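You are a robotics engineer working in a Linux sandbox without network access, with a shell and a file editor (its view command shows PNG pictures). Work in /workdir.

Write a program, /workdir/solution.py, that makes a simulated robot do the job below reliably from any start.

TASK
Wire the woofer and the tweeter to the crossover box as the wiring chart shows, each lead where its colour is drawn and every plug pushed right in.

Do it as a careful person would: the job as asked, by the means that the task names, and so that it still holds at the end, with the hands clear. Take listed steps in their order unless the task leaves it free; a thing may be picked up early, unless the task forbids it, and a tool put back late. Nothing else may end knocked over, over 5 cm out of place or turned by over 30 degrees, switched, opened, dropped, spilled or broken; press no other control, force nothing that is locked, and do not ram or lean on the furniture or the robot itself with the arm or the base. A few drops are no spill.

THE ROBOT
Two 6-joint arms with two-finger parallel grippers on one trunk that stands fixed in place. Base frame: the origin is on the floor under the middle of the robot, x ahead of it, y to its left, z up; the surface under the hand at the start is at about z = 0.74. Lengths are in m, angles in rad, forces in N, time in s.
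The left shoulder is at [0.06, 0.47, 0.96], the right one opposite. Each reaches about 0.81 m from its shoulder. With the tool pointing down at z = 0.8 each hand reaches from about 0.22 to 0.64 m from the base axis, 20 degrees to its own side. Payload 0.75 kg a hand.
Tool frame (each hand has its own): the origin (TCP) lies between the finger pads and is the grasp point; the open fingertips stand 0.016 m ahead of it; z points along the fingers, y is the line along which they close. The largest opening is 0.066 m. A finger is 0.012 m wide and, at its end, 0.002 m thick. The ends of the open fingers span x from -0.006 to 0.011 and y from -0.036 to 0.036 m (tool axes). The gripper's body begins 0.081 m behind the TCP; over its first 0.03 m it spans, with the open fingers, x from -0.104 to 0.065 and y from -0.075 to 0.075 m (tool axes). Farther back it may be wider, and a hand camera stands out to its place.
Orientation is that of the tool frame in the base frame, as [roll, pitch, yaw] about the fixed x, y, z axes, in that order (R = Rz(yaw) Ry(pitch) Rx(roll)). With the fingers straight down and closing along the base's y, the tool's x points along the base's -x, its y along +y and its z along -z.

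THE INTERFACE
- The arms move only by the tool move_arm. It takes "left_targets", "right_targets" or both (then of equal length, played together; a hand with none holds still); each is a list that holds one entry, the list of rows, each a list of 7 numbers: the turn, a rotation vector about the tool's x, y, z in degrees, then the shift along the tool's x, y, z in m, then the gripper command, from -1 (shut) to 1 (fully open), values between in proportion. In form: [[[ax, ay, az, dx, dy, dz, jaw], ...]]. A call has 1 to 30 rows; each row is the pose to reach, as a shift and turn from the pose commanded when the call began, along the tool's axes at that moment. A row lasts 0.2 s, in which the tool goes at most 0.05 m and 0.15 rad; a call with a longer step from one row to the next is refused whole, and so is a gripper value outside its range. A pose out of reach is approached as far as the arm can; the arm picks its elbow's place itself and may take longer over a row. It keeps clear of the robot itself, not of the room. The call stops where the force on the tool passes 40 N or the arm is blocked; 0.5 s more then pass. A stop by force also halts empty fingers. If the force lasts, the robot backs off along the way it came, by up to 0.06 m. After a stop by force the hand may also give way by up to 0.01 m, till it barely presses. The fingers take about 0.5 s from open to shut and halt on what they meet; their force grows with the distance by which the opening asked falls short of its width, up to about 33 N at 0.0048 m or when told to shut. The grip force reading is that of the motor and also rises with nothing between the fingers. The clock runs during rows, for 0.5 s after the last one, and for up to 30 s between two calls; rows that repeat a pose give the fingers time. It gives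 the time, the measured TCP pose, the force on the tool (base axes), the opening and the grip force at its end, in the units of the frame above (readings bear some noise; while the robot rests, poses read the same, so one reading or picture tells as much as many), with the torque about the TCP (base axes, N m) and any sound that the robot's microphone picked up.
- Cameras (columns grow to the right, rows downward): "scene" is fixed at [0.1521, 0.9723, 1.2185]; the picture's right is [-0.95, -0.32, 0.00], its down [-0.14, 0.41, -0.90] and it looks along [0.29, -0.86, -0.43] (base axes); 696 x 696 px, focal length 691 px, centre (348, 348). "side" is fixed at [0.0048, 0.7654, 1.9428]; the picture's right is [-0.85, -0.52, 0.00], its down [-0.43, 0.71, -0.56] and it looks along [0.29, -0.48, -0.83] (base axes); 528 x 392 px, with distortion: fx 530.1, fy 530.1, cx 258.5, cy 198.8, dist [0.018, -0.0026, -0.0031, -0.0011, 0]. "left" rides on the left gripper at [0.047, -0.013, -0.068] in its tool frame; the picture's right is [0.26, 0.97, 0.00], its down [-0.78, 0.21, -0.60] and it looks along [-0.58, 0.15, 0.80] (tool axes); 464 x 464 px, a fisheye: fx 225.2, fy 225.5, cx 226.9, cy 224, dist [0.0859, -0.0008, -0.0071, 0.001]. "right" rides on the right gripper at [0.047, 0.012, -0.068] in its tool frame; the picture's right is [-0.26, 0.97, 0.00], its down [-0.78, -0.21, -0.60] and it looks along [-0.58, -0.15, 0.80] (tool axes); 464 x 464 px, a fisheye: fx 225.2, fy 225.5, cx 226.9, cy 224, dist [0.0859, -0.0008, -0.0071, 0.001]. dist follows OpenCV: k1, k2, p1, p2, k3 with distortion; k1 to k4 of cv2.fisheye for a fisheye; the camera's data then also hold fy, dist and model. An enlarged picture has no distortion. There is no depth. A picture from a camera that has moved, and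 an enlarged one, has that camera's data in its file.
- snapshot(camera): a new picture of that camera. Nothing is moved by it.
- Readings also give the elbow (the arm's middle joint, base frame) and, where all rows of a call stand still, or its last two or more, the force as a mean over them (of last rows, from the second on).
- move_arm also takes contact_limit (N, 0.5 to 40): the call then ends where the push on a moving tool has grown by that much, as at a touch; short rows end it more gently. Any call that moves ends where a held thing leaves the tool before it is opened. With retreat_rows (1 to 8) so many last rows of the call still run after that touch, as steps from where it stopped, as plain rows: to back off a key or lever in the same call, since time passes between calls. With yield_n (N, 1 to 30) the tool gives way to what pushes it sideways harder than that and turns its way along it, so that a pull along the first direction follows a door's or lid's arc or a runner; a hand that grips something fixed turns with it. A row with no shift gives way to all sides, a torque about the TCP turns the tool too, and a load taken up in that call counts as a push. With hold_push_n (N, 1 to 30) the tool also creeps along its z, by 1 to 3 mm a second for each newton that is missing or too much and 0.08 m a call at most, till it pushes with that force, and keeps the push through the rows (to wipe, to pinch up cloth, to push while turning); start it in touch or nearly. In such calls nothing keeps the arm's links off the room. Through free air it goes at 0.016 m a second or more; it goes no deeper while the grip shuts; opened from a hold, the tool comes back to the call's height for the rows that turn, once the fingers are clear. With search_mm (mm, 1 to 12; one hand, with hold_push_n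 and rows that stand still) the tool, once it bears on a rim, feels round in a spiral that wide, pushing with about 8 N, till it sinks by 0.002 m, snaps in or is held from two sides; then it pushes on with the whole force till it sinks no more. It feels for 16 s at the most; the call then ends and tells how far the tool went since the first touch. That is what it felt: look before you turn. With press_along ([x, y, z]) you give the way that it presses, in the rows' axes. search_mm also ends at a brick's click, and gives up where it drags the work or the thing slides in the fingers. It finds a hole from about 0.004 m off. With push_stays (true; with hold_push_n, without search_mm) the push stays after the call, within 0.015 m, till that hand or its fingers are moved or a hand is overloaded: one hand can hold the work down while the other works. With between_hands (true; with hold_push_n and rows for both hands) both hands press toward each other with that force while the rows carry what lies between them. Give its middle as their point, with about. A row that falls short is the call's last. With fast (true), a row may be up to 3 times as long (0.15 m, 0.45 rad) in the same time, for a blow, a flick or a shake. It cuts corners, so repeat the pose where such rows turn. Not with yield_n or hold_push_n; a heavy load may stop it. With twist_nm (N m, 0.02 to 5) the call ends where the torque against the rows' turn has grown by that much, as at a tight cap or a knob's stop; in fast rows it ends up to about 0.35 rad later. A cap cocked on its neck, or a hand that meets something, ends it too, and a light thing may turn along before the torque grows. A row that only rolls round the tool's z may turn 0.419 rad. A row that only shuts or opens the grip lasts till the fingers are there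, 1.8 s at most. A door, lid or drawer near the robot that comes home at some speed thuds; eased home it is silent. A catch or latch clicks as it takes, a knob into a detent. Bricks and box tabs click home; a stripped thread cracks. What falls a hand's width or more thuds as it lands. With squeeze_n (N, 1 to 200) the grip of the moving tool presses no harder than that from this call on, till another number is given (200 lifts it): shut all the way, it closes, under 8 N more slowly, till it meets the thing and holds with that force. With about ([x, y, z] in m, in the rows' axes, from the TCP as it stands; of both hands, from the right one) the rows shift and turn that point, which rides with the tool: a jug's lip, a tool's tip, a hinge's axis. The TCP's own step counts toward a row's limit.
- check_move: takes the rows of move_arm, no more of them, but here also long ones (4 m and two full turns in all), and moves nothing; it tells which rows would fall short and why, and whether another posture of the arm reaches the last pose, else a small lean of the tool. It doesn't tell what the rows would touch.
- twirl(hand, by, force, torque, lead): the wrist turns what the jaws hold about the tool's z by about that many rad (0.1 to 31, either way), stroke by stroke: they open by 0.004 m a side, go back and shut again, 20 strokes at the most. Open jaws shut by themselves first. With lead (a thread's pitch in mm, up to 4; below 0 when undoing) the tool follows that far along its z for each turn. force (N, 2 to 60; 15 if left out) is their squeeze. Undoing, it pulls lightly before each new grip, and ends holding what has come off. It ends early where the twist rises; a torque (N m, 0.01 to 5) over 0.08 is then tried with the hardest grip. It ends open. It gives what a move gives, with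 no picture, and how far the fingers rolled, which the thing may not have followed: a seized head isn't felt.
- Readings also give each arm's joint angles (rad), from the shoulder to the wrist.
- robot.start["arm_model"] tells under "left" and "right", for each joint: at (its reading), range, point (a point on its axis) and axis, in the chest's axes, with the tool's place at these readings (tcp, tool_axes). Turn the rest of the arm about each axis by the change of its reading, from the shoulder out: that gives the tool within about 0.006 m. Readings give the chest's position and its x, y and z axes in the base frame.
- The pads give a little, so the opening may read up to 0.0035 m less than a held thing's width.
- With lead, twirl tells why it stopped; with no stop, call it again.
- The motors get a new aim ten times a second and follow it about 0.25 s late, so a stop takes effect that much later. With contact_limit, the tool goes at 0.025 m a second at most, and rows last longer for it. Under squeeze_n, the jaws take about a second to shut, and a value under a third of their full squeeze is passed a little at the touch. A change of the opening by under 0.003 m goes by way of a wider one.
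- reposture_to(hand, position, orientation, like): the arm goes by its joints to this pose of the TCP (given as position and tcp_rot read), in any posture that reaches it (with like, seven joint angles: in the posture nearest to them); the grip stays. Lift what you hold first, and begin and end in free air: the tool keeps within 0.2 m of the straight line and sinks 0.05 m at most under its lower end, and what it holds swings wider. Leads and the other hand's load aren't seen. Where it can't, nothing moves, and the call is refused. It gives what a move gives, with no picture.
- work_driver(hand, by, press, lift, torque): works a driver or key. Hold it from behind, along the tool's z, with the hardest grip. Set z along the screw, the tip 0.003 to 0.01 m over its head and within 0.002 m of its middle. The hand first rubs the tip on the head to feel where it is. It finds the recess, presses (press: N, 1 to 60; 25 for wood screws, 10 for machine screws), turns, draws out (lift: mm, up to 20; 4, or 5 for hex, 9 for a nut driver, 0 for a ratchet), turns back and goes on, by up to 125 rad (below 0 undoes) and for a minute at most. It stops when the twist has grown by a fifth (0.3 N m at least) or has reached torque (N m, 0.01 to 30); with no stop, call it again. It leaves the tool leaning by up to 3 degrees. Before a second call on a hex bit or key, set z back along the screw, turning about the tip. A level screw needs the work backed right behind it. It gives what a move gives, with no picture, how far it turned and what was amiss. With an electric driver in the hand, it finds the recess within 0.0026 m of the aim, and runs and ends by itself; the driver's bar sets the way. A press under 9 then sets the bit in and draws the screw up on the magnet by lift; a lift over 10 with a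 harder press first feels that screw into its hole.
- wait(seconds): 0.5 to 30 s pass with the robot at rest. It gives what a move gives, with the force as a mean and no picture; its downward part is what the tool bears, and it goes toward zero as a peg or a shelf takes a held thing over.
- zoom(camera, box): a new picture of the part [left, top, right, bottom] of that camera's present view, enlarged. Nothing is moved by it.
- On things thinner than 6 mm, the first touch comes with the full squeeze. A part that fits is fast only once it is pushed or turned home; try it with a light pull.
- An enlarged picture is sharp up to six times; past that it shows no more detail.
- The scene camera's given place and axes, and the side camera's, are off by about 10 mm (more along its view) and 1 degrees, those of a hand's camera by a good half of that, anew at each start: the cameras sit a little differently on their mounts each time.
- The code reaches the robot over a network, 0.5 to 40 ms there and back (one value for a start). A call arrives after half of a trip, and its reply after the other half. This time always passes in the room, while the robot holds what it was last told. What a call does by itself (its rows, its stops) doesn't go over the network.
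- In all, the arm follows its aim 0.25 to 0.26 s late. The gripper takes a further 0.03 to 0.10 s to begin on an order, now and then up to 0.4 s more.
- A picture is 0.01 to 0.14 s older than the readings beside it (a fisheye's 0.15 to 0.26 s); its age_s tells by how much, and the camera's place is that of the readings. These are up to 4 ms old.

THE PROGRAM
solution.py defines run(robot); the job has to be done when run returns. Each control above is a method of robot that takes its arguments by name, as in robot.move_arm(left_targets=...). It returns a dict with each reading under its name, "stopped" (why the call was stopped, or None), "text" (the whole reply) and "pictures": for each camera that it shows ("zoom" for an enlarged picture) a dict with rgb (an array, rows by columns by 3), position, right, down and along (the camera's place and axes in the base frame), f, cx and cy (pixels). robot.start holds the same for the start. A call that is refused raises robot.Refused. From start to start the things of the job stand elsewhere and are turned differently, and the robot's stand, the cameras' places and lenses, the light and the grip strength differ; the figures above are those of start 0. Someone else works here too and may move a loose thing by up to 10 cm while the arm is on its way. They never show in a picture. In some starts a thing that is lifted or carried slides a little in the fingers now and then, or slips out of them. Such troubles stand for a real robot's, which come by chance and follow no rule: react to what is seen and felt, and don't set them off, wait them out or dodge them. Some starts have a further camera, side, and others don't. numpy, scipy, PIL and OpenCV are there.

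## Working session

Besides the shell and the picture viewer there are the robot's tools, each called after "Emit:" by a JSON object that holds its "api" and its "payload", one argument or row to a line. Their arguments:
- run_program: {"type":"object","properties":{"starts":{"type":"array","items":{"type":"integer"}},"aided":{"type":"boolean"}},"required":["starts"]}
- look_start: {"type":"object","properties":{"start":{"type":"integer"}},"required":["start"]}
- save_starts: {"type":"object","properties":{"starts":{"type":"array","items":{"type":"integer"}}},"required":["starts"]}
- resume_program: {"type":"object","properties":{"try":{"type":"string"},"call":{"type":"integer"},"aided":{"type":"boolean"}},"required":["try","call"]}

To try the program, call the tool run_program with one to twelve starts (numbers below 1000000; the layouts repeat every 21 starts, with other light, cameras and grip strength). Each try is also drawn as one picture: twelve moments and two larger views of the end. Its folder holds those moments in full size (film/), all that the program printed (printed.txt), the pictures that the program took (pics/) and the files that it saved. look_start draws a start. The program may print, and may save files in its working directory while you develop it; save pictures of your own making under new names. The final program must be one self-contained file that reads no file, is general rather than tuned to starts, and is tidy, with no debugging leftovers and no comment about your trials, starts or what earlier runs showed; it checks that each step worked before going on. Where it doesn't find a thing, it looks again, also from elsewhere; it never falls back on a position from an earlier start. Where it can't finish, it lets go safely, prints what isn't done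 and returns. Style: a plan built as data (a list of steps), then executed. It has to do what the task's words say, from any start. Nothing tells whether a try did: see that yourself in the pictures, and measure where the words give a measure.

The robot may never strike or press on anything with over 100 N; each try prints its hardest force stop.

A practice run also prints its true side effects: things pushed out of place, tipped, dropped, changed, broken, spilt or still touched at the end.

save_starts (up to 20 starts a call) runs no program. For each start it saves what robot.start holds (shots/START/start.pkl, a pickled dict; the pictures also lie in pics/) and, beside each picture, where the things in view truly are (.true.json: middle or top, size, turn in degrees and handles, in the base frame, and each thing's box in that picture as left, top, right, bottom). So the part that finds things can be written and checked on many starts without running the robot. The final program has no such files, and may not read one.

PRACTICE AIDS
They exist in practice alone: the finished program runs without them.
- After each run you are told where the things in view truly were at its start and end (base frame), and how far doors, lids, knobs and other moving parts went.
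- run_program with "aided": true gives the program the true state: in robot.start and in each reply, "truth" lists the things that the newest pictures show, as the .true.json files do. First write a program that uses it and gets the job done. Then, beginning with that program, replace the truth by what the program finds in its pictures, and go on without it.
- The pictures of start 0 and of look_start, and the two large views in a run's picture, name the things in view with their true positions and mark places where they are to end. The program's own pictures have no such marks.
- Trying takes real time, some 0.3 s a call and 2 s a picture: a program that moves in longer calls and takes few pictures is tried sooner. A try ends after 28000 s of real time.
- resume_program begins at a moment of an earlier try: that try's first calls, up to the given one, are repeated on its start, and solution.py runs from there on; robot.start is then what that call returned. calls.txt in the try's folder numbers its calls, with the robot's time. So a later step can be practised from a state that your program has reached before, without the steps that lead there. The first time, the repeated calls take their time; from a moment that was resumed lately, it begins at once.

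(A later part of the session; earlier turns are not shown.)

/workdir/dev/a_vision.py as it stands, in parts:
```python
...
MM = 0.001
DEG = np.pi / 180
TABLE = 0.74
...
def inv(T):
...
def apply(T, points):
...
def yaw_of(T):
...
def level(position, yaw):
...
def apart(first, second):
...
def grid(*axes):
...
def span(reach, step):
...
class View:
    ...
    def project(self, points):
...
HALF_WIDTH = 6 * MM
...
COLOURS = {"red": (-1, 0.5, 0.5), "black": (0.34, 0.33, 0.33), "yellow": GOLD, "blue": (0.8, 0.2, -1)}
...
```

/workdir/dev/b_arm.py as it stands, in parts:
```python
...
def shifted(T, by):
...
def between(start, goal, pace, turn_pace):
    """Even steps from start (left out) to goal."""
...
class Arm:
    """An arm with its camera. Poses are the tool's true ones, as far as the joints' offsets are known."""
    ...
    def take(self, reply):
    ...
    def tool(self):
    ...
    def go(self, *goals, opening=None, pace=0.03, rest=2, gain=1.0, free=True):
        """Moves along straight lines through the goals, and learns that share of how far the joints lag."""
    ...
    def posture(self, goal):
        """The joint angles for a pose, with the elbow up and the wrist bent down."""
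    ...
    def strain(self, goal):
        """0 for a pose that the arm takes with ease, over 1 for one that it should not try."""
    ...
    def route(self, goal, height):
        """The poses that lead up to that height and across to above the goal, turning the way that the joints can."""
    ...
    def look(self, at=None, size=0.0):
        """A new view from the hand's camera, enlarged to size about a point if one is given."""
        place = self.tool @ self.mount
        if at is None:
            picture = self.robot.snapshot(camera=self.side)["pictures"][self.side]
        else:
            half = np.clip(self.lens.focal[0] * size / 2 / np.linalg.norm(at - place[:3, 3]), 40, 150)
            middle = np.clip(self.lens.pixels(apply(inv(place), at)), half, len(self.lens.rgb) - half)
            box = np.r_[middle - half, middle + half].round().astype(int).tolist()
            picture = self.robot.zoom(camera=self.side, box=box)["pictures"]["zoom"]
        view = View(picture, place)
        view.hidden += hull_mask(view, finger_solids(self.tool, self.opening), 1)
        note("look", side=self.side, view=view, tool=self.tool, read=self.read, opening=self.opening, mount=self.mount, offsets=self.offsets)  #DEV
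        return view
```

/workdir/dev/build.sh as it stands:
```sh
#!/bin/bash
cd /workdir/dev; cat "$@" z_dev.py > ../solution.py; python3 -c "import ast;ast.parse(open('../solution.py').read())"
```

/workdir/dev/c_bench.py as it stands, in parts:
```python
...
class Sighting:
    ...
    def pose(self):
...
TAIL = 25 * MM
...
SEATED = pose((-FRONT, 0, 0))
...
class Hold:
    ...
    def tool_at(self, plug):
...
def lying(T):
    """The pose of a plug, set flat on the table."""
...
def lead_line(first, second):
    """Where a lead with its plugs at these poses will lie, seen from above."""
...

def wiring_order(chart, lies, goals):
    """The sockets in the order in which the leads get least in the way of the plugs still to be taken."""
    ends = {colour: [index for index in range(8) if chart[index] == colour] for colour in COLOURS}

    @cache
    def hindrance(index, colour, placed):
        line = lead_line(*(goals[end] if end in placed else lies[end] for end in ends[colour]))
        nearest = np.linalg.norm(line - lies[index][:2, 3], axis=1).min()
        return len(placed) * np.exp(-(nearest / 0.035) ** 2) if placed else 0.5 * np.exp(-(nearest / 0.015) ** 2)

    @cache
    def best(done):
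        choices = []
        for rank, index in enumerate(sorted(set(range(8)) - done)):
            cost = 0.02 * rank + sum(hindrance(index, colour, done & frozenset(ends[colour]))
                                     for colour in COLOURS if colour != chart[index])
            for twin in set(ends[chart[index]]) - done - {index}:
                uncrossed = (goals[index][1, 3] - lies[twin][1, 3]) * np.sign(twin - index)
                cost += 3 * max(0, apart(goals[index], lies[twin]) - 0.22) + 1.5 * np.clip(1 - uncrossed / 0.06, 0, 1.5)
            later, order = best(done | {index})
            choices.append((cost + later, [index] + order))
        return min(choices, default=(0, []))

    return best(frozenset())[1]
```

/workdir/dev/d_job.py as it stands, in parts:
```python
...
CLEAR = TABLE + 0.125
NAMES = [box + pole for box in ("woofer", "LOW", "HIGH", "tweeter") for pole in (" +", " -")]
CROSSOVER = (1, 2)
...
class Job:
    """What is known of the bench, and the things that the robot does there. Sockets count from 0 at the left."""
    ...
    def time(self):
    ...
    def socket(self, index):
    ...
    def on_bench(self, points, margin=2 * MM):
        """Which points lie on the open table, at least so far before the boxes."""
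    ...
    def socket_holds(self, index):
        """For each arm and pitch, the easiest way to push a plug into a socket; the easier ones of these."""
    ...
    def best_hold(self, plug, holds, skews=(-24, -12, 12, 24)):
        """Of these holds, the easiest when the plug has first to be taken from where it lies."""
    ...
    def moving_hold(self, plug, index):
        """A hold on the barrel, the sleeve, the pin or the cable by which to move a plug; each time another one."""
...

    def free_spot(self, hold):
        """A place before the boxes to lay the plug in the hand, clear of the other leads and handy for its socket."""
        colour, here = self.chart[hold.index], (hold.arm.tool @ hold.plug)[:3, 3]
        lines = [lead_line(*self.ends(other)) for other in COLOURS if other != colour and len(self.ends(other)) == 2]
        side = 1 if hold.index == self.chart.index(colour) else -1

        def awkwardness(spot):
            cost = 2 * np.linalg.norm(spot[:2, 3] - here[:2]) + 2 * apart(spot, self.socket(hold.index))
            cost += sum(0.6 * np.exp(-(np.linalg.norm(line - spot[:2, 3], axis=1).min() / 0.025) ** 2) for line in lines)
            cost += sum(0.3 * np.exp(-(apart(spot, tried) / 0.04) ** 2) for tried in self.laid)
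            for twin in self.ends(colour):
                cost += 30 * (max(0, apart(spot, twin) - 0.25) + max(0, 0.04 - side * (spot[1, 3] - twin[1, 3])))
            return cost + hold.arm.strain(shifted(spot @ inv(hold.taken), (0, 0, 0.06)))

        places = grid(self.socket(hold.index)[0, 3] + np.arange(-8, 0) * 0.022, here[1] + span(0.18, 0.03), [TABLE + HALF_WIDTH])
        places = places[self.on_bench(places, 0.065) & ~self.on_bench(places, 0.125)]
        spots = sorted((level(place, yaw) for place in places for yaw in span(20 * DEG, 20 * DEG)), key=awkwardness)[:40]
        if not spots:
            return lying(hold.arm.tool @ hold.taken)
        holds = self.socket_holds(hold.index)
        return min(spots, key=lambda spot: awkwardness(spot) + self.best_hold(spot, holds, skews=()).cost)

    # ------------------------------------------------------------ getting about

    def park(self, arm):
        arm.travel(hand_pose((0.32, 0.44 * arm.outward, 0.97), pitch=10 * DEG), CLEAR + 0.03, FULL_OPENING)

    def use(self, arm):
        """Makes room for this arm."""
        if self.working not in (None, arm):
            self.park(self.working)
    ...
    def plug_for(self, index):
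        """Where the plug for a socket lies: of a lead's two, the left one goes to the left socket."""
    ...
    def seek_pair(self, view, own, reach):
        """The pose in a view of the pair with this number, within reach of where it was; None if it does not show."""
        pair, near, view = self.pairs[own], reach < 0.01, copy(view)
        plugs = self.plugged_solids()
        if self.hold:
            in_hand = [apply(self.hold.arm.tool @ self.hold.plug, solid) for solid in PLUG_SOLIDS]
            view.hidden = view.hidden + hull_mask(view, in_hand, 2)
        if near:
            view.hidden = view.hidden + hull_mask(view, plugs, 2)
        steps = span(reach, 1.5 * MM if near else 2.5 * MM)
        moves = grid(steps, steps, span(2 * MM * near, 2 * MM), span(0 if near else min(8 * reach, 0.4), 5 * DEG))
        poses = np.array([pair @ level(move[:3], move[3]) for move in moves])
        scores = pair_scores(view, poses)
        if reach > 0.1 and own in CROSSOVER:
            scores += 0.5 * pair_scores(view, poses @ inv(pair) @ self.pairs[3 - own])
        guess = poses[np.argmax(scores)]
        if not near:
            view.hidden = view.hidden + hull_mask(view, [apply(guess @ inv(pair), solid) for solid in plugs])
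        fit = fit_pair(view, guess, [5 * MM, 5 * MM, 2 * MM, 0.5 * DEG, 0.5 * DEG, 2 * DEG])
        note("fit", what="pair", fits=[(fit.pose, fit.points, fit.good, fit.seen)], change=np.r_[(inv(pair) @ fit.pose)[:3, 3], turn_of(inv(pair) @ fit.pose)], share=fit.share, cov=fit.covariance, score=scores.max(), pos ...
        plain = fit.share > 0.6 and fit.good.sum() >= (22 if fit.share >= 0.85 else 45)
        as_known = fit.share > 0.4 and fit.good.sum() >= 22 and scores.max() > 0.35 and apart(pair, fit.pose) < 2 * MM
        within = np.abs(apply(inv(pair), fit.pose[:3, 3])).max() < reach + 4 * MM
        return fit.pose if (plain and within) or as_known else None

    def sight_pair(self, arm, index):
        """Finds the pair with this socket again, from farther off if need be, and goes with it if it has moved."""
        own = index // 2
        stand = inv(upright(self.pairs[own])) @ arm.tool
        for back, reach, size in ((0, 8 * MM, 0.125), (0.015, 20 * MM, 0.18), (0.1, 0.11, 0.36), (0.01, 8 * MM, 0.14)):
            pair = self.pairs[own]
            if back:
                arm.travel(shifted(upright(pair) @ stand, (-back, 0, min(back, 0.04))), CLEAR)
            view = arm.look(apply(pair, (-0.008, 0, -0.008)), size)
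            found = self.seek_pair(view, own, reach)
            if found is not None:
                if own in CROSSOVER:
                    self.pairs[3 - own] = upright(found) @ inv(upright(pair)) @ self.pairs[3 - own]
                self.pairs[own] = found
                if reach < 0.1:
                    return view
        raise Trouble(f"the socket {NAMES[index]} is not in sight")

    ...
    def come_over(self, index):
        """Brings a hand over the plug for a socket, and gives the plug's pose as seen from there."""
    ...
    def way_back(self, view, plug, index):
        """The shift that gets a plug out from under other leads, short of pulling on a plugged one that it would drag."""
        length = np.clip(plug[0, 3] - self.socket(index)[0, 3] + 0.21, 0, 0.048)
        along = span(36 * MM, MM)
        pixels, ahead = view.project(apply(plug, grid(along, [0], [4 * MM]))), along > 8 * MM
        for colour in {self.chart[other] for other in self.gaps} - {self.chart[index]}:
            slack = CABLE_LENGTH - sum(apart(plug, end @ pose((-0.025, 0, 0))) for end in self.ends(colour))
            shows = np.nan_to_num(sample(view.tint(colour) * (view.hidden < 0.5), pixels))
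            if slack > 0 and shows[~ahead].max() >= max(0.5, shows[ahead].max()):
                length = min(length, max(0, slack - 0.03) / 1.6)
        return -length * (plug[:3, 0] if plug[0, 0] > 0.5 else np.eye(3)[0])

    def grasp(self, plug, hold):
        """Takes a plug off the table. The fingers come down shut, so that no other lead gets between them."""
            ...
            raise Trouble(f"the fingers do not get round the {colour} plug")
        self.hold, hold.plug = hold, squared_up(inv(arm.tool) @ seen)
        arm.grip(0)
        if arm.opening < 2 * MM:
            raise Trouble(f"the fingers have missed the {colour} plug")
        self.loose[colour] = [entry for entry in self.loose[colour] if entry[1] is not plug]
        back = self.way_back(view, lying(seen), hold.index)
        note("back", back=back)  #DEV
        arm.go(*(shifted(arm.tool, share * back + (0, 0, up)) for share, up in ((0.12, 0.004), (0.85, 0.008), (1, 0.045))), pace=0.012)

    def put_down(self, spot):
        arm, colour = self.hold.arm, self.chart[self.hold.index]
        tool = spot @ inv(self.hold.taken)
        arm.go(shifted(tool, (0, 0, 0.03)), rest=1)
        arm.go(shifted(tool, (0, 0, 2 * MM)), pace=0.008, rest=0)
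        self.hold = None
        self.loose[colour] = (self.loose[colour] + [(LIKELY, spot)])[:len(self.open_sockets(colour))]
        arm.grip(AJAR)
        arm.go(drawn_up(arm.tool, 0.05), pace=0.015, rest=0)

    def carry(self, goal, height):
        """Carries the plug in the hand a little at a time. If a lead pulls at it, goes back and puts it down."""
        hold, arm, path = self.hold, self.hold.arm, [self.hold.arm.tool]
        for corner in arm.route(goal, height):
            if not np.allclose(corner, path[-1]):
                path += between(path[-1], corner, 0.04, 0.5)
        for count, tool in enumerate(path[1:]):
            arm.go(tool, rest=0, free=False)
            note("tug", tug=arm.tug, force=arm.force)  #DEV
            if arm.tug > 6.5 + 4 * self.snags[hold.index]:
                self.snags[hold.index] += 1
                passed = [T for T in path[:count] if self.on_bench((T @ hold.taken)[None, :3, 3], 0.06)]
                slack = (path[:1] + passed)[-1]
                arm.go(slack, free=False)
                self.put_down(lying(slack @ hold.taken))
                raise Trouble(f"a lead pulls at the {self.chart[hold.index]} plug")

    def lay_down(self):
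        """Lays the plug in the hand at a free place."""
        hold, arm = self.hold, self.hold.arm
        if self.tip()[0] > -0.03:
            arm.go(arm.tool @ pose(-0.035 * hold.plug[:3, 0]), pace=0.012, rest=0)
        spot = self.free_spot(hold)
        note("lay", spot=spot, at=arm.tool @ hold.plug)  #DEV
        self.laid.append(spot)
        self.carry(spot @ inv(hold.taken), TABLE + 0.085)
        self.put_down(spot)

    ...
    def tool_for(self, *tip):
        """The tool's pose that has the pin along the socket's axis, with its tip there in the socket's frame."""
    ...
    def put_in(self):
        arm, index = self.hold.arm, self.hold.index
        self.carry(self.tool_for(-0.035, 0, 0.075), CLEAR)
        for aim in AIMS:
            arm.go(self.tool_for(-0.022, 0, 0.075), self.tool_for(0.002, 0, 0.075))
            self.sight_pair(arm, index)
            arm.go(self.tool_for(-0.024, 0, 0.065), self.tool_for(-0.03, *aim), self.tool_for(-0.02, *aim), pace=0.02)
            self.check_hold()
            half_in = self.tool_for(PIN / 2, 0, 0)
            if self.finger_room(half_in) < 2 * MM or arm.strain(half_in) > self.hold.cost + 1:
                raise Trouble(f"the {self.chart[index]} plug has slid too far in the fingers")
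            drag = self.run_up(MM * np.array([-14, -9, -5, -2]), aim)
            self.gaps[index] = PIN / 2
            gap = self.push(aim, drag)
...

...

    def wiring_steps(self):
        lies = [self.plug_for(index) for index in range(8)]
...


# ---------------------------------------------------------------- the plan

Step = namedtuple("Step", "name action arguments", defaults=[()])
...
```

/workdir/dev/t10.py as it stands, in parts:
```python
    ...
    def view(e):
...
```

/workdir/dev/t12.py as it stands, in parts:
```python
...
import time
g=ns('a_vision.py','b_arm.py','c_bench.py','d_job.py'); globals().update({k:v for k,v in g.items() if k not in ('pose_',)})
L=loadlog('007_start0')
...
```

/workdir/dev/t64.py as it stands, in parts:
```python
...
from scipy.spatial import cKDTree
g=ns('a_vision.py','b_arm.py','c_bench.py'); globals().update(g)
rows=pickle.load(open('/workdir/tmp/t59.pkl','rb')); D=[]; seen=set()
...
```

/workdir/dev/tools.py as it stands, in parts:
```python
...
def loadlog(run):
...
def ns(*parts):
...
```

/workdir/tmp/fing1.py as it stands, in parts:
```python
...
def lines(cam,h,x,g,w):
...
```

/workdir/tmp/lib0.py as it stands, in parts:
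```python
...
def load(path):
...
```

```bash
cd /workdir/dev; python3 - <<'E'
s=open('c_bench.py').read()
s=s.replace('''def wiring_order(chart, lies, goals):
    """The sockets in the order in which the leads get least in the way of the plugs still to be taken."""
''','''def clearance(plug, lines):
    """How far the middle of a plug is from the nearest of these lines."""
    return min((np.linalg.norm(line - plug[:2, 3], axis=1).min() for line in lines), default=1.0)


def wiring_order(chart, lies, goals):
    """The sockets in the order in which the leads get least in the way of the plugs still to be taken."""
''')
s=s.replace('''        line = lead_line(*(goals[end] if end in placed else lies[end] for end in ends[colour]))
        nearest = np.linalg.norm(line - lies[index][:2, 3], axis=1).min()
        return len(placed) * np.exp(-(nearest / 0.035) ** 2) if placed else 0.5 * np.exp(-(nearest / 0.015) ** 2)
''','''        line = lead_line(*(goals[end] if end in placed else lies[end] for end in ends[colour]))
        cost, reach = ((0.5, 0.013), (0.75, 0.04), (0.5, 0.04))[len(placed)]
        return cost / (1 + (clearance(lies[index], [line]) / reach) ** 6)
''')
open('c_bench.py','w').write(s)

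s=open('d_job.py').read()
s=s.replace('''    def free_spot(self, hold):
        """A place before the boxes to lay the plug in the hand, clear of the other leads and handy for its socket."""
''','''    def free_spot(self, hold, foreseen):
        """A place to lay the plug in the hand, handy for its socket and clear of the other leads, present and foreseen."""
''')
s=s.replace('''            cost += sum(0.6 * np.exp(-(np.linalg.norm(line - spot[:2, 3], axis=1).min() / 0.025) ** 2) for line in lines)
''','''            cost += sum(0.6 * np.exp(-(clearance(spot, [line]) / 0.025) ** 2) for line in lines)
            cost += 1.5 * np.exp(-(clearance(spot, foreseen) / 0.035) ** 2)
''')
s=s.replace("here[1] + span(0.18, 0.03)","here[1] + span(0.18, 0.02)")
s=s.replace('''    def lay_down(self):
        """Lays the plug in the hand at a free place."""''','''    def lay_down(self, foreseen=()):
        """Lays the plug in the hand at a free place."""''').replace("spot = self.free_spot(hold)","spot = self.free_spot(hold, foreseen)")
old=s[s.index('    def wiring_steps'):s.index('# ---------------------------------------------------------------- the plan')]
s=s.replace(old,'''    def foresee(self, index, earlier):
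        """The lines of the other leads that get laid anew by wiring the earlier sockets."""
        ends = [self.socket(end) @ SEATED if end in (*earlier, *self.gaps) else self.plug_for(end) for end in range(8)]
        colours = {self.chart[end] for end in earlier if end not in self.gaps} - {self.chart[index]}
        return [lead_line(*(T for T, own in zip(ends, self.chart) if own == colour)) for colour in colours]

    def make_way(self, index, earlier):
        """Moves the plug for a socket aside if wiring the earlier sockets would lay a lead on it."""
        if index in self.gaps or all(end in self.gaps for end in earlier):
            return
        plug = self.come_over(index)
        foreseen = self.foresee(index, earlier)
        if clearance(plug, foreseen) < 0.034:
            self.grasp(plug, self.moving_hold(plug, index))
            self.lay_down(foreseen)

    def wiring_steps(self):
        lies = [self.plug_for(index) for index in range(8)]
        order = wiring_order(self.chart, lies, [self.socket(index) @ SEATED for index in range(8)])

        def threatened(index, earlier):
            return clearance(lies[index], self.foresee(index, earlier)) < 0.05

        waiting = {index: order[:rank] for rank, index in enumerate(order) if threatened(index, order[:rank])}
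        steps = []
        for rank, index in enumerate(order):
            for other in [other for other in waiting if threatened(other, order[:rank + 1])]:
                steps.append(Step(f"the plug for {NAMES[other]} out of the way", self.make_way, (other, waiting.pop(other))))
            steps.append(Step(f"the {self.chart[index]} plug in {NAMES[index]}", self.connect, (index,)))
        return steps


''')
open('d_job.py','w').write(s)
E
cat > t65.py <<'E'
"""dry plan with staging on the surveys of earlier runs"""
from tools import *
from types import SimpleNamespace as S
import time
globals().update(ns('a_vision.py','b_arm.py','c_bench.py','d_job.py'))
A=pickle.load(open('/workdir/tmp/slim.pkl','rb')); by={}
for run,L in A.items(): by[int(run.split('start')[1])%21]=L
for k in (map(int,sys.argv[1:]) if sys.argv[1:] else sorted(by)):
    L=by[k]; was=[]
    for e in L:
        if e['kind']=='pairs': pairs=e['pairs']
        if e['kind']=='loose' and not was: loose=e['loose']
        if e['kind']=='hold' and e['index'] not in was: was.append(e['index'])
    job=Job(S(start=pickle.load(open(f'/workdir/shots/{k}/start.pkl','rb'))))
    job.pairs=pairs; job.chart=chart=('red','black','red','black','yellow','blue','blue','yellow'); job.loose={c:[(1,T) for _,T in v] for c,v in loose.items()}
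    t=time.time(); steps=job.wiring_steps(); out=f'{k} ({time.time()-t:.1f}s) was {"".join(map(str,was))}:'
    for st in steps:
        i=st.arguments[0]; plug=job.plug_for(i); c=chart[i]
        if len(st.arguments)==2:
            F=job.foresee(*st.arguments); d=clearance(plug,F); out+=f' ({i}:{d*1000:.0f}'
            if d<0.034:
                h=job.moving_hold(plug,i); h.arm.read=h.arm.posture(shifted(h.tool_at(plug),(-0.04,0,0.045)))
                job.loose[c]=[e for e in job.loose[c] if e[1] is not plug]
                spot=job.free_spot(h,F); job.loose[c].append((1,spot))
                out+=f' by {np.round((spot-plug)[:2,3]*1000).astype(int).tolist()} {yaw_of(spot)*57.3:.0f} ->{clearance(spot,F)*1000:.0f}'
            out+=')'
        else:
            d=clearance(plug,[lead_line(*job.ends(o)) for o in COLOURS if o!=c])
            out+=f' {i}'+(f'[{d*1000:.0f}]' if d<0.045 else '')
            job.loose[c]=[e for e in job.loose[c] if e[1] is not plug]; job.gaps[i]=0
    print(out)
E
python3 t65.py
```

```text
0 (0.2s) was 13204756: 1 3 2 0 4 (5:47) 7 5 6
1 (0.2s) was 02134567: (3:41) 0[34] 2[35] 1 3[41] 4 (7:25 by [-22, -40] -20 ->61) 5 6 7
2 (0.2s) was 12037564: 3[44] 1 2 0 4 (7:4 by [19, -20] 0 ->30) 5 6 7[30]
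3 (0.2s) was 02134576: 0 1 2 3[19] (5:47) 4 5 7 6
4 (0.2s) was 01237546: 0 (2:28 by [-9, -40] 0 ->56) 1 3 2 4 (7:23 by [-15, -40] -20 ->58) 5 6 7
5 (0.2s) was 12304567: 3 (1:45) 2 1 0 4 (7:21 by [-16, -40] -20 ->60) 5 6 7
6 (0.5s) was 01234567: 0 1 2 3 4 5 (7:50) 6 7
7 (0.2s) was 12305746: 1 3 2 0 (7:22 by [37, 40] 20 ->56) 5 6 7 4
8 (0.2s) was 01234576: 0 (2:44) 1 3 2[44] 4 5 7 6
9 (0.2s) was 02134576: 0 1 2 3[43] 4 (7:12 by [46, -40] -20 ->54) 5 6 7
10 (0.2s) was 12430675: 3 2 1 0 4 7 5 6
11 (0.2s) was 12034756: 1 2 0 3 4 5 6 7
12 (0.2s) was 12304675: 3 (1:46) 2 1 0 4 (7:2 by [76, -180] -20 ->61) 5 6[21] 7
13 (0.2s) was 01236475: 0 (2:10 by [52, -100] -20 ->58) 1[33] 3 2 6 (5:37) 4 7 5[37]
14 (0.2s) was 10326754: 3 2 1 0 (7:8 by [48, -40] 20 ->59) 5[4] 6 4 7
15 (0.2s) was 21034576: (1:19 by [63, 80] -20 ->83) 2[41] 0 1 3 4 (7:28 by [19, -40] -20 ->54) 5 6 7
16 (0.2s) was 01234576: 0 (2:11 by [7, -60] -20 ->71) 1 3 2 4 5 7 6
17 (0.2s) was 32104576: 0 3 (1:37) 2 1[37] 4 (7:25 by [4, -40] -20 ->61) 5 6 7
18 (0.2s) was 12034567: (2:47) 1 3[39] 2 0 4 (7:35) 5 6 7[35]
19 (0.2s) was 32014576: 3 2 1 0 4 (7:17 by [-33, -160] -20 ->88) 5[30] 6[40] 7
20 (0.2s) was 01234675: 0 (2:8 by [-23, -60] 0 ->43) 1 3 2[43] 4 (6:12 by [14, 40] -20 ->48) 7[36] 5 6
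```

```bash
cd /workdir/dev; python3 t58.py 031_start351 031_start309 030_start215 031_start307 030_start217 026_start135 2>&1 | cut -c1-230
```

```text
031_start351 15
   50  red0(406, 244, 16) red1(429, 168, 16) black0(380, 38, 22) black1(405, -39, 20) yellow0(442, -110, -14) yellow1(423, -188, -14) blue0(427, -344, 14) blue1(446, -421, 14) -> red plug in LOW +
   95  -> black plug in woofer -
   139  red0(366, 153, 46) -> red plug in woofer +
   185  black1(404, 46, -51) -> black plug in LOW -
   235  -> yellow plug in HIGH +
   277  -> blue plug in HIGH -
   321  blue1(440, -387, -57) -> yellow plug in tweeter -
   364  blue1(398, -293, -50) -> blue plug in tweeter +
       ! the blue plug does not show between the fingers as
       lay [ 447. -260.]
   396  -> blue plug in tweeter +
       lay [ 447. -194.]
       ! the blue plug does not show between the fingers as
       lay [ 447. -294.]
       ! a lead pulls at the blue plug
   437  blue1(394, -216, -32) -> blue plug in tweeter +
       ! the socket tweeter + is not in sight
       lay [ 425. -375.]
   474  blue1(428, -375, -48) -> blue plug in tweeter +
       ! the socket tweeter + is not in sight
       lay [ 447. -225.]
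031_start309 15
   49  red0(406, 244, 16) red1(429, 168, 16) black0(380, 38, 22) black1(405, -39, 20) yellow0(442, -110, -14) yellow1(423, -188, -14) blue0(427, -344, 14) blue1(446, -421, 14) -> black plug in woofer -
   93  -> red plug in LOW +
   138  -> red plug in woofer +
   180  -> black plug in LOW -
   223  -> yellow plug in HIGH +
   263  -> blue plug in HIGH -
   307  blue1(437, -384, -59) -> yellow plug in tweeter -
   352  blue1(401, -303, -49) -> blue plug in tweeter +
       ! another lead has got between the fingers with the 
       lay [ 444. -272.]
   378  -> blue plug in tweeter +
       ! the blue plug is not where it lay
   386  -> blue plug in tweeter +
       ! the blue plug is not where it lay
   397  blue1(430, -270, -25) -> blue plug in tweeter +
030_start215 5
   51  red0(372, 287, -21) red1(344, 212, -21) black0(357, 125, -9) black1(344, 46, -9) yellow0(377, -43, 5) yellow1(384, -122, 5) blue0(385, -247, 33) blue1(428, -314, 33) -> black plug in woofer -
   93  -> red plug in LOW +
   138  black1(302, 113, -55) -> black plug in LOW -
   191  red0(349, 190, 41) -> red plug in woofer +
   245  -> yellow plug in HIGH +
   289  -> blue plug in HIGH -
   337  blue1(419, -293, -42) -> blue plug in tweeter +
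   379  -> yellow plug in tweeter -
031_start307 13
   40  red0(377, 295, 15) red1(397, 218, 15) black0(397, 115, 32) black1(431, 56, 35) yellow0(435, -23, 8) yellow1(458, -98, 12) blue0(357, -80, 12) blue1(367, -158, 8) -> red plug in woofer +
   82  -> black plug in woofer -
   125  black1(483, 51, -9) yellow0(455, 31, -29) blue0(359, -39, 18) -> red plug in LOW +
       ! the fingers do not get round the red plug
   145  red1(411, 223, -17) -> red plug in LOW +
       ! the fingers do not get round the red plug
   166  -> red plug in LOW +
       ! the fingers do not get round the red plug
   184  red1(424, 241, -7) -> red plug in LOW +
       lay [376. 248.]
   245  -> black plug in LOW -
   289  yellow0(474, 104, 24) -> blue plug in tweeter +
   332  -> yellow plug in HIGH +
       ! the fingers do not get round the yellow plug
   356  blue0(346, -24, 67) -> yellow plug in HIGH +
       ! the fingers do not get round the yellow plug
   377  -> yellow plug in HIGH +
       ! the fingers do not get round the yellow plug
   398  -> yellow plug in HIGH +
       lay [406.  23.]
   458  -> yellow plug in tweeter -
   500  blue0(425, -132, 21) -> blue plug in HIGH -
030_start217 7
   41  red0(448, 436, -18) red1(424, 360, -18) black0(423, 218, -18) black1(398, 142, -18) yellow0(409, 82, -15) yellow1(389, 5, -14) blue0(410, -139, -16) blue1(388, -216, -16) -> black plug in woofer -
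   82  -> red plug in LOW +
   126  red0(445, 414, 58) -> black plug in LOW -
   168  red0(435, 378, 69) -> red plug in woofer +
   211  -> blue plug in HIGH -
   254  -> yellow plug in tweeter -
       ! another lead has got between the fingers with the 
       lay [422. -78.]
   278  yellow1(421, -68, -21) blue1(365, -172, 83) -> yellow plug in tweeter -
       ! the fingers do not get round the yellow plug
   295  yellow1(417, -86, -28) -> yellow plug in tweeter -
       lay [ 444. -156.]
   355  yellow0(429, 86, 63) blue1(429, -162, -38) -> yellow plug in HIGH +
   398  -> blue plug in tweeter +
026_start135 9
   47  red0(445, 187, 6) red1(453, 107, 6) black0(446, 28, 19) black1(472, -48, 19) yellow0(439, -97, 17) yellow1(462, -173, 17) blue0(518, -342, -33) blue1(475, -409, -33) -> red plug in woofer +
   89  -> red plug in LOW +
   131  -> black plug in woofer -
   173  black1(475, -32, -55) -> black plug in LOW -
       lay [448.   7.]
       lay [448.   8.]
   262  -> yellow plug in HIGH +
   302  -> blue plug in HIGH -
   345  blue1(478, -397, -66) -> yellow plug in tweeter -
   387  blue1(437, -276, -52) -> blue plug in tweeter +
```

```bash
cd /workdir/dev; cat > t66.py <<'E'
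"""every move of a box by over 3 mm or 2 deg, with the tugs of the calls since the last picture"""
from tools import *
from types import SimpleNamespace as S
globals().update(ns('a_vision.py','b_arm.py'))
lifts=[]
for d in sorted(sum((glob.glob('/workdir/runs/'+p+'*') for p in sys.argv[1:]),[])):
    run=os.path.basename(d); L=loadlog(run); k=int(run.split('start')[1])%21
    st=dict(L[0]['start'],pictures={s:dict(L[0]['lens'][s],rgb=np.full((464,464,3),100,np.uint8)) for s in('left','right')})
    arms={s:Arm(S(start=st),s) for s in('left','right')}; box={}; since={}; back=None
    for e in L:
        if e['kind']=='back': back=np.linalg.norm(e['back'])
        tag=None
        if e['kind']=='send':
            a=arms[e['side']]; a.take(e['reply']); tag=f"{e['call']}:{a.tug:.1f}" if a.tug>2.5 and a.opening<0.016 else None
            if back is not None: lifts.append((a.tug,run,k,e['call'],back,a.opening)); tag=f"lift{e['call']}:{a.tug:.1f}/{back*1000:.0f}/{a.opening*1000:.1f}"; back=None
        if e['kind']=='lay': tag='lay'
        if e['kind']=='step' and e.get('what')=='push':
            for n in since: since[n]=[t for t in since[n] if not t.startswith(str(e['call']))and t!='push']+['push']
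        if tag:
            for n in since: since[n].append(tag)
        for t in e.get('truth') or []:
            if t['name'].endswith('box') and 'centre' in t:
                n=t['name']; p=np.r_[np.array(t['centre'][:2])*1000,t['yaw']]
                if n in box and (np.abs(p-box[n])>(4,4,2.5)).any(): print(run,k,e['call'],n,(p-box[n]).round(),' '.join(since[n][-9:]))
                box[n]=p; since[n]=[]
print(len(lifts),np.histogram([l[0] for l in lifts],[0,1,2,3,4,5,7,99])[0])
for l in sorted(lifts,reverse=True)[:14]: print(f'{l[0]:.1f}',*l[1:4],f'back {l[4]*1000:.0f} op {l[5]*1000:.1f}')
print('openings',np.percentile([l[5] for l in lifts],[1,5,25,50,75,95,99])*1000)
E
python3 t66.py 026 030 031
```

```text
026_start142 16 265 crossover box [ 7. -3.  3.] push 265:12.8
030_start246 15 247 crossover box [-7.  3.  2.] 
030_start246 15 250 woofer test box [-10. -11.   8.] 
030_start267 15 515 crossover box [ 5. -4. -1.] 
031_start351 15 407 tweeter test box [-2.  4. -4.] lift407:6.8/48/8.8
031_start351 15 408 tweeter test box [-3.  6. -4.] lay 408:5.5
031_start351 15 409 tweeter test box [-2.  7. -5.] 409:5.2
031_start351 15 410 tweeter test box [-1.  9. -7.] 410:5.5
336 [323   7   3   0   0   1   2]
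10.8 030_start246 15 237 back 48 op 11.4
7.2 031_start351 15 427 back 48 op 11.9
6.8 031_start351 15 407 back 48 op 8.8
2.2 030_start222 12 399 back 34 op 11.4
2.2 030_start267 15 159 back 48 op 11.3
2.0 030_start238 7 305 back 48 op 11.3
1.3 030_start222 12 100 back 48 op 11.4
1.2 030_start238 7 366 back 48 op 11.1
1.1 026_start133 7 317 back 48 op 11.1
1.1 030_start254 2 380 back 25 op 11.1
1.1 030_start233 2 369 back 48 op 11.1
1.1 030_start217 7 367 back 48 op 11.2
1.1 031_start315 0 258 back 48 op 11.3
1.0 026_start143 17 224 back 48 op 11.3
openings [ 8.87 10.9  11.2  11.3  11.4  11.6  12.96]
```

```bash
cd /workdir/dev; python3 tl.py 029_start1009 130 215 full | grep -v '^      ' | cut -c1-190; python3 show.py 029_start1009 160:186 4 350; python3 tl.py 026_start135 173 262 | cut -c1-170
```

```text
    131 plugs [('black', np.float64(0.87), array([396., 137.]), -21), ('black', np.float64(0.81), array([426., 194.]), -20), ('black', np.float64(0.36), array([365., 230.]), 133)]
    131 hold left cost 0.10 lean -0 pitch 16 skew 0 op 25 at [426. 194.] -20
    135 follow  black 0.69 [-3.2 -0.3  1.2 -3.8  1.  -0.4]
    138 follow  black 0.86 [ 1.5  0.  -1.4 -1.   0.6  0.3]
    141 hold  black 0.94 [-0.  -0.  -0.8  1.3 -1.4 -0.1]
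    142 tug 0.0 [-0.6  0.4 -3.6]
    143 tug 0.0 [-1.5  1.  -3.7]
    144 tug 0.0 [-3.8  2.5  0.7]
    146 pair 0  1.00 [ 0.5 -0.7 -0.4 -0.1  0.  -0. ]
    148 hold  black 1.00 [ 0.3  0.  -0.3  1.9 -0.5 -0.2]
    168 pair 0  1.00 [ 0.3  0.4  0.2  0.  -0.1 -0. ]
    168 gap 1  0.87 [ 0.  -0.   0.   1.8 -0.2  0.7]
168 t=269 the black plug in LOW -
    170 plugs [('black', np.float64(0.46), array([355., 148.]), -4), ('black', np.float64(0.88), array([396., 135.]), -15), ('yellow', np.float64(0.75), array([391., -51.]), 17)]
    170 hold left cost 0.15 lean -10 pitch 16 skew 0 op 25 at [396. 135.] -15
    174 follow  black 0.69 [ 0.  -0.7 -0.8  1.4  0.1  0.9]
    177 follow  black 0.89 [ 0.1 -0.4  0.2  0.3  0.8  0.9]
    180 hold  black 0.99 [-0.3  0.   0.3 -2.9 -0.   0.6]
    181 tug 0.0 [-0.3  0.5 -3.5]
    182 tug 0.0 [ 0.5 -0.1 -3.8]
    183 tug 0.6 [-1.8  5.  -0.2]
    184 tug 0.4 [-2.5  5.3 -1.2]
    185 tug 0.7 [-4.4  7.1  0.3]
    186 tug 6.2 [-1.9 11.8 -2.2]
    188 pair 1  0.92 [ 0.8 -0.3 -0.3 -0.1 -0.  -0. ]
    190 hold  black 0.99 [ 0.1  0.  -0.1 -1.9 -1.2 -0.7]
    211 pair 1  0.98 [ 0.1  0.6  0.6  0.1 -0.1  0.1]
    211 gap 3  0.85 [ 0.3  0.1 -0.  23.6  0.3  0.7]
211 t=323 the yellow plug in HIGH +
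    214 plugs [('yellow', np.float64(0.85), array([390., -50.]), 18), ('yellow', np.float64(0.86), array([ 416., -126.]), 17)]
    214 hold right cost 0.11 lean 0 pitch 16 skew 0 op 25 at [390. -50.] 18
t 553.2
5 pictures
    173 gap 1  0.86 [-0.1  0.2  0.1  3.8 -0.2  0.7]
173 t=268 the black plug in LOW -
    177 hold left cost 0.26 lean 0 pitch 26 skew 0 op 25 at [477. -34.] -56
    187 lay [445.   7. 784.] -> [448.   7.]
    200 hold left cost 0.08 lean 0 pitch 16 skew 0 op 25 at [450.   4.] -45
    205 follow  black 0.68 [ 0.7  1.  -0.8 -5.3  0.4 -1.2]
    210 lay [418.  38. 786.] -> [448.   8.]
    222 hold right cost 2.01 lean 20 pitch 31 skew 24 op 25 at [446.   5.] -42
    237 tug 3.6 [ 4.1 10.  -0.9]
    245-257 run->[-2.7  0.3 -0.2] push n=9 end [16.9 -0.2  0.1] F [-12.  -2.   1.] minFx -12 owed 2.9
    262 gap 3  0.86 [  0.1   0.4  -0.  -26.1   0.2  -0.8]
262 t=418 the yellow plug in HIGH +
t 640.9
```

View /workdir/tmp/m.jpg

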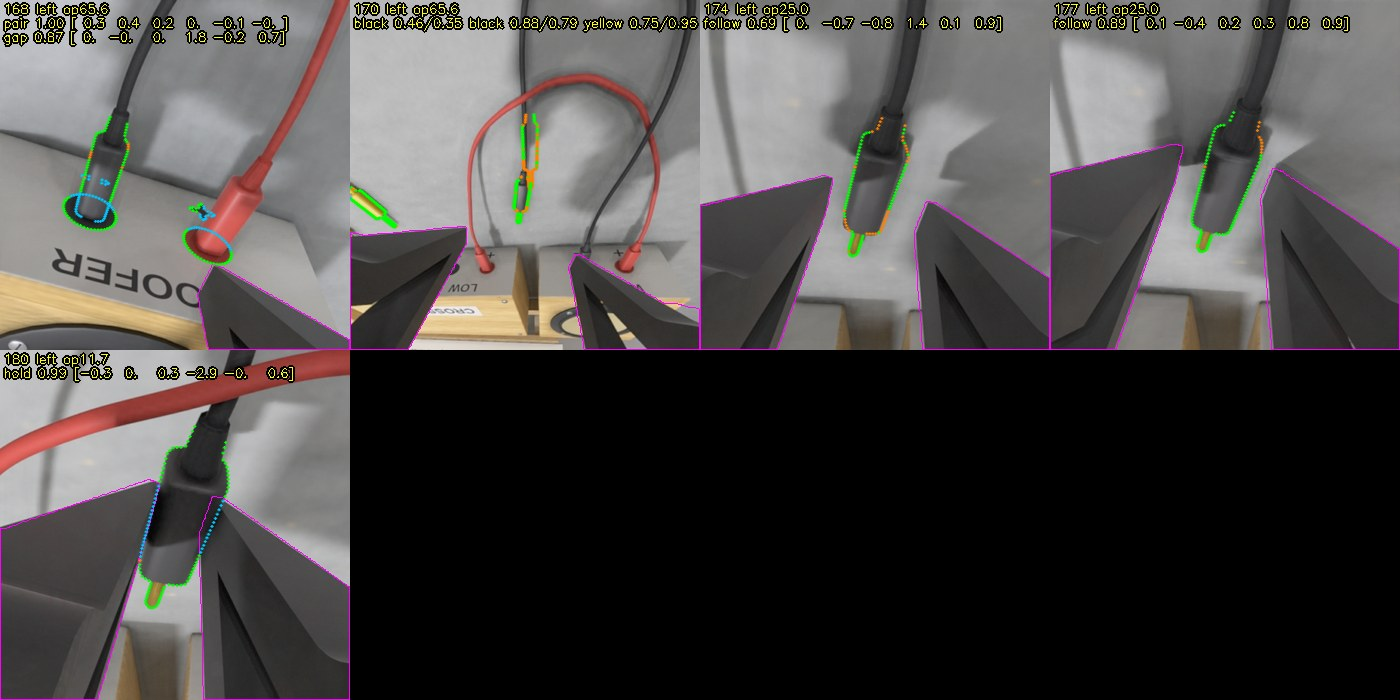

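```bash
cd /workdir/dev; python3 - <<'E'
s=open('c_bench.py').read()
s=s.replace('''        cost, reach = ((0.5, 0.013), (0.75, 0.04), (0.5, 0.04))[len(placed)]
        return cost / (1 + (clearance(lies[index], [line]) / reach) ** 6)
''','''        if len(placed) < 2:
            return 1.3 * nearness(lies[index], [line], 0.04) if placed else 0.5 * nearness(lies[index], [line], 0.015)
        in_loop = cv2.pointPolygonTest(cv2.convexHull(np.float32(line)), tuple(lies[index][:2, 3]), False) > 0
        stretch = max(0, sum(apart(goals[index], goals[end]) for end in placed) - 0.25)
        return np.tanh(2.2 * nearness(lies[index], [line], 0.035)) + 15 * stretch * in_loop
''')
s=s.replace('''def wiring_order(''','''def nearness(plug, lines, reach):
    return np.exp(-(clearance(plug, lines) / reach) ** 2)


def wiring_order(''')
open('c_bench.py','w').write(s)

s=open('d_job.py').read()
old=s[s.index('    def free_spot'):s.index('    # ------------------------------------------------------------ getting about')]
s=s.replace(old,'''    def free_spot(self, hold, foreseen):
        """A place to lay the plug in the hand, handy for its socket and clear of the other leads, present and foreseen."""
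        colour, here = self.chart[hold.index], (hold.arm.tool @ hold.plug)[:3, 3]
        lines = [lead_line(*self.ends(other)) for other in COLOURS if other != colour and len(self.ends(other)) == 2]
        others = [plug for other in COLOURS if other != colour for _, plug in self.loose[other]]
        side, holds = 1 if hold.index == self.chart.index(colour) else -1, self.socket_holds(hold.index)

        def rough_cost(spot):
            cost = 2 * np.linalg.norm(spot[:2, 3] - here[:2]) + 2 * apart(spot, self.socket(hold.index))
            cost += 1.5 * nearness(spot, foreseen, 0.035) + sum(0.6 * nearness(spot, [line], 0.025) for line in lines)
            cost += sum(0.3 * np.exp(-(apart(spot, tried) / 0.04) ** 2) for tried in self.laid)
            for twin in self.ends(colour):
                cost += 30 * (max(0, apart(spot, twin) - 0.25) + max(0, 0.04 - side * (spot[1, 3] - twin[1, 3])))
            return cost + hold.arm.strain(shifted(spot @ inv(hold.taken), (0, 0, 0.06)))

        def full_cost(spot):
            own = [lead_line(spot, twin) for twin in self.ends(colour)]
            covering = sum(0.6 * nearness(plug, own, 0.03) for plug in others)
            return rough_cost(spot) + covering + self.best_hold(spot, holds, skews=()).cost

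        places = grid(self.socket(hold.index)[0, 3] + np.arange(-8, 0) * 0.022, here[1] + span(0.18, 0.02), [TABLE + HALF_WIDTH])
        places = places[self.on_bench(places, 0.065) & ~self.on_bench(places, 0.125)]
        spots = sorted((level(place, yaw) for place in places for yaw in span(20 * DEG, 20 * DEG)), key=rough_cost)
        return min(spots[:40], key=full_cost, default=lying(hold.arm.tool @ hold.taken))

''')
open('d_job.py','w').write(s)
E
time python3 t65.py
```

```text
0 (0.2s) was 13204756: 1 3 2 0 4 (5:47) 7 5 6
1 (0.2s) was 02134567: (3:46) 2[35] (0:45) 3 0[45] 1 4 (7:25 by [-22, -40] -20 ->61) 5 6 7
2 (0.2s) was 12037564: 3[44] 1 2 0 4 (7:4 by [19, -20] 0 ->30) 5 6 7[30]
3 (0.2s) was 02134576: 0 1 2 3[19] (5:47) 4 5 7 6
4 (0.2s) was 01237546: 0 (2:36) 1 2[36] 3 4 (7:23 by [-15, -40] -20 ->58) 5 6 7
5 (0.2s) was 12304567: 3 (1:45) 2 1 0 4 (7:21 by [-16, -40] -20 ->60) 5 6 7
6 (0.6s) was 01234567: 0 1 2 3 4 5 (7:50) 6 7
7 (0.2s) was 12305746: 1 3 2 0 (7:22 by [37, 40] 20 ->56) 5 6 7 4
8 (0.2s) was 01234576: 0 (2:44) 1 3 2[44] 4 5 7 6
9 (0.3s) was 02134576: 0 1 2 3[43] 4 (7:12 by [46, -40] -20 ->54) 5 6 7
10 (0.2s) was 12430675: 3 2 1 0 4 6 7 5
11 (0.2s) was 12034756: 1 2 0 3 4 5 6 7
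12 (0.2s) was 12304675: 3 (1:46) 2 1 0 4 6 7 5
13 (0.2s) was 01236475: 0 (2:30 by [30, -40] 0 ->71) 1 2 3 6 (5:37) 4 7 5[37]
14 (0.2s) was 10326754: 3 2 1 0 (7:41) 6 7[41] 5 4
15 (0.2s) was 21034576: (1:19 by [63, 60] 20 ->65) 2 0 1 3 4 (7:28 by [19, -40] -20 ->54) 5 6 7
16 (0.2s) was 01234576: 0 (2:11 by [7, -60] -20 ->71) 1 3 2 4 5 7 6
17 (0.2s) was 32104576: 3 (1:47) 2 1 0 4 (7:36) 5 7[36] 6
18 (0.2s) was 12034567: (2:47) 1 3[39] 2 0 4 (7:35) 5 6 7[35]
19 (0.2s) was 32014576: 3 2 1 0 4 (7:17 by [11, -40] -20 ->40) 5 6 7[40]
20 (0.2s) was 01234675: 0 (2:8 by [-23, -60] 0 ->43) 1 3 2[43] 4 (6:12 by [14, 40] 0 ->48) 7[37] 5 6
real	0m18.473s
user	0m18.227s
sys	0m0.201s
```

```bash
cd /workdir/dev; python3 - <<'E'
s=open('d_job.py').read()
def rep(a,b):
    global s
    assert s.count(a)==1,a
    s=s.replace(a,b)
rep('''fit.good.sum() >= (22 if fit.share >= 0.85 else 45)''','''fit.good.sum() >= (22 if fit.share >= (0.7 if far else 0.85) else 45)''')
rep('''pair, near, view = self.pairs[own], reach < 0.01, copy(view)''','''pair, near, far, view = self.pairs[own], reach < 0.01, reach > 0.1, copy(view)''')
rep('''if reach > 0.1 and own in CROSSOVER''','''if far and own in CROSSOVER''')
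rep('''        own = index // 2
''','''        own, known = index // 2, list(self.pairs)
''')
rep('''                    return view
        raise Trouble''','''                    return view
        self.pairs = known
        raise Trouble''')
rep('''        along = span(36 * MM, MM)
        pixels, ahead = view.project(apply(plug, grid(along, [0], [4 * MM]))), along > 8 * MM
''','''        points = MM * np.r_[grid(span(36, 1), [0], [4]), grid(np.arange(-10, 0), span(10, 2), [4])]
        pixels, ahead = view.project(apply(plug, points)), points[:, 0] > 8 * MM
''')
rep('''end @ pose((-0.025, 0, 0))''','''end @ pose((-TAIL, 0, 0))''')
rep('''        arm.go(*(shifted(arm.tool, share * back + (0, 0, up)) for share, up in ((0.12, 0.004), (0.85, 0.008), (1, 0.045))), pace=0.012)
''','''        corners = [shifted(arm.tool, share * back + (0, 0, up)) for share, up in ((0.12, 0.004), (0.85, 0.008), (1, 0.045))]
        arm.go(corners[0], pace=0.012, rest=0, gain=0, free=False)
        self.carry(corners[1:], pace=0.012)
''')
rep('''        arm.go(shifted(tool, (0, 0, 0.03)), rest=1)
''','''        arm.go(shifted(tool, (0, 0, np.clip(arm.tool[2, 3] - tool[2, 3], 0.005, 0.03))), rest=1)
''')
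rep('''    def carry(self, goal, height):''','''    def carry(self, corners, pace=0.03):''')
rep('''        for corner in arm.route(goal, height):''','''        for corner in corners:''')
rep('''between(path[-1], corner, 0.04, 0.5)''','''between(path[-1], corner, 0.025, 0.4)''')
rep('''            arm.go(tool, rest=0, free=False)''','''            arm.go(tool, pace=pace, rest=0, free=False)''')
rep('''6.5 + 4 * self.snags''','''4 + 1.5 * self.snags''')
rep('''self.carry(spot @ inv(hold.taken), TABLE + 0.085)''','''self.carry(arm.route(spot @ inv(hold.taken), TABLE + 0.085))''')
rep('''self.carry(self.tool_for(-0.035, 0, 0.075), CLEAR)''','''self.carry(arm.route(self.tool_for(-0.035, 0, 0.075), CLEAR))''')
open('d_job.py','w').write(s)
E
./build.sh a_vision.py b_arm.py c_bench.py d_job.py; mkdir -p old/032; cp a_vision.py b_arm.py c_bench.py d_job.py old/032; python3 -c "print([399+k for k in (15,13,7,2,1,4,5,9,16,19,20,12)], 399%21)"
```

```text
[414, 412, 406, 401, 400, 403, 404, 408, 415, 418, 419, 411] 0
```

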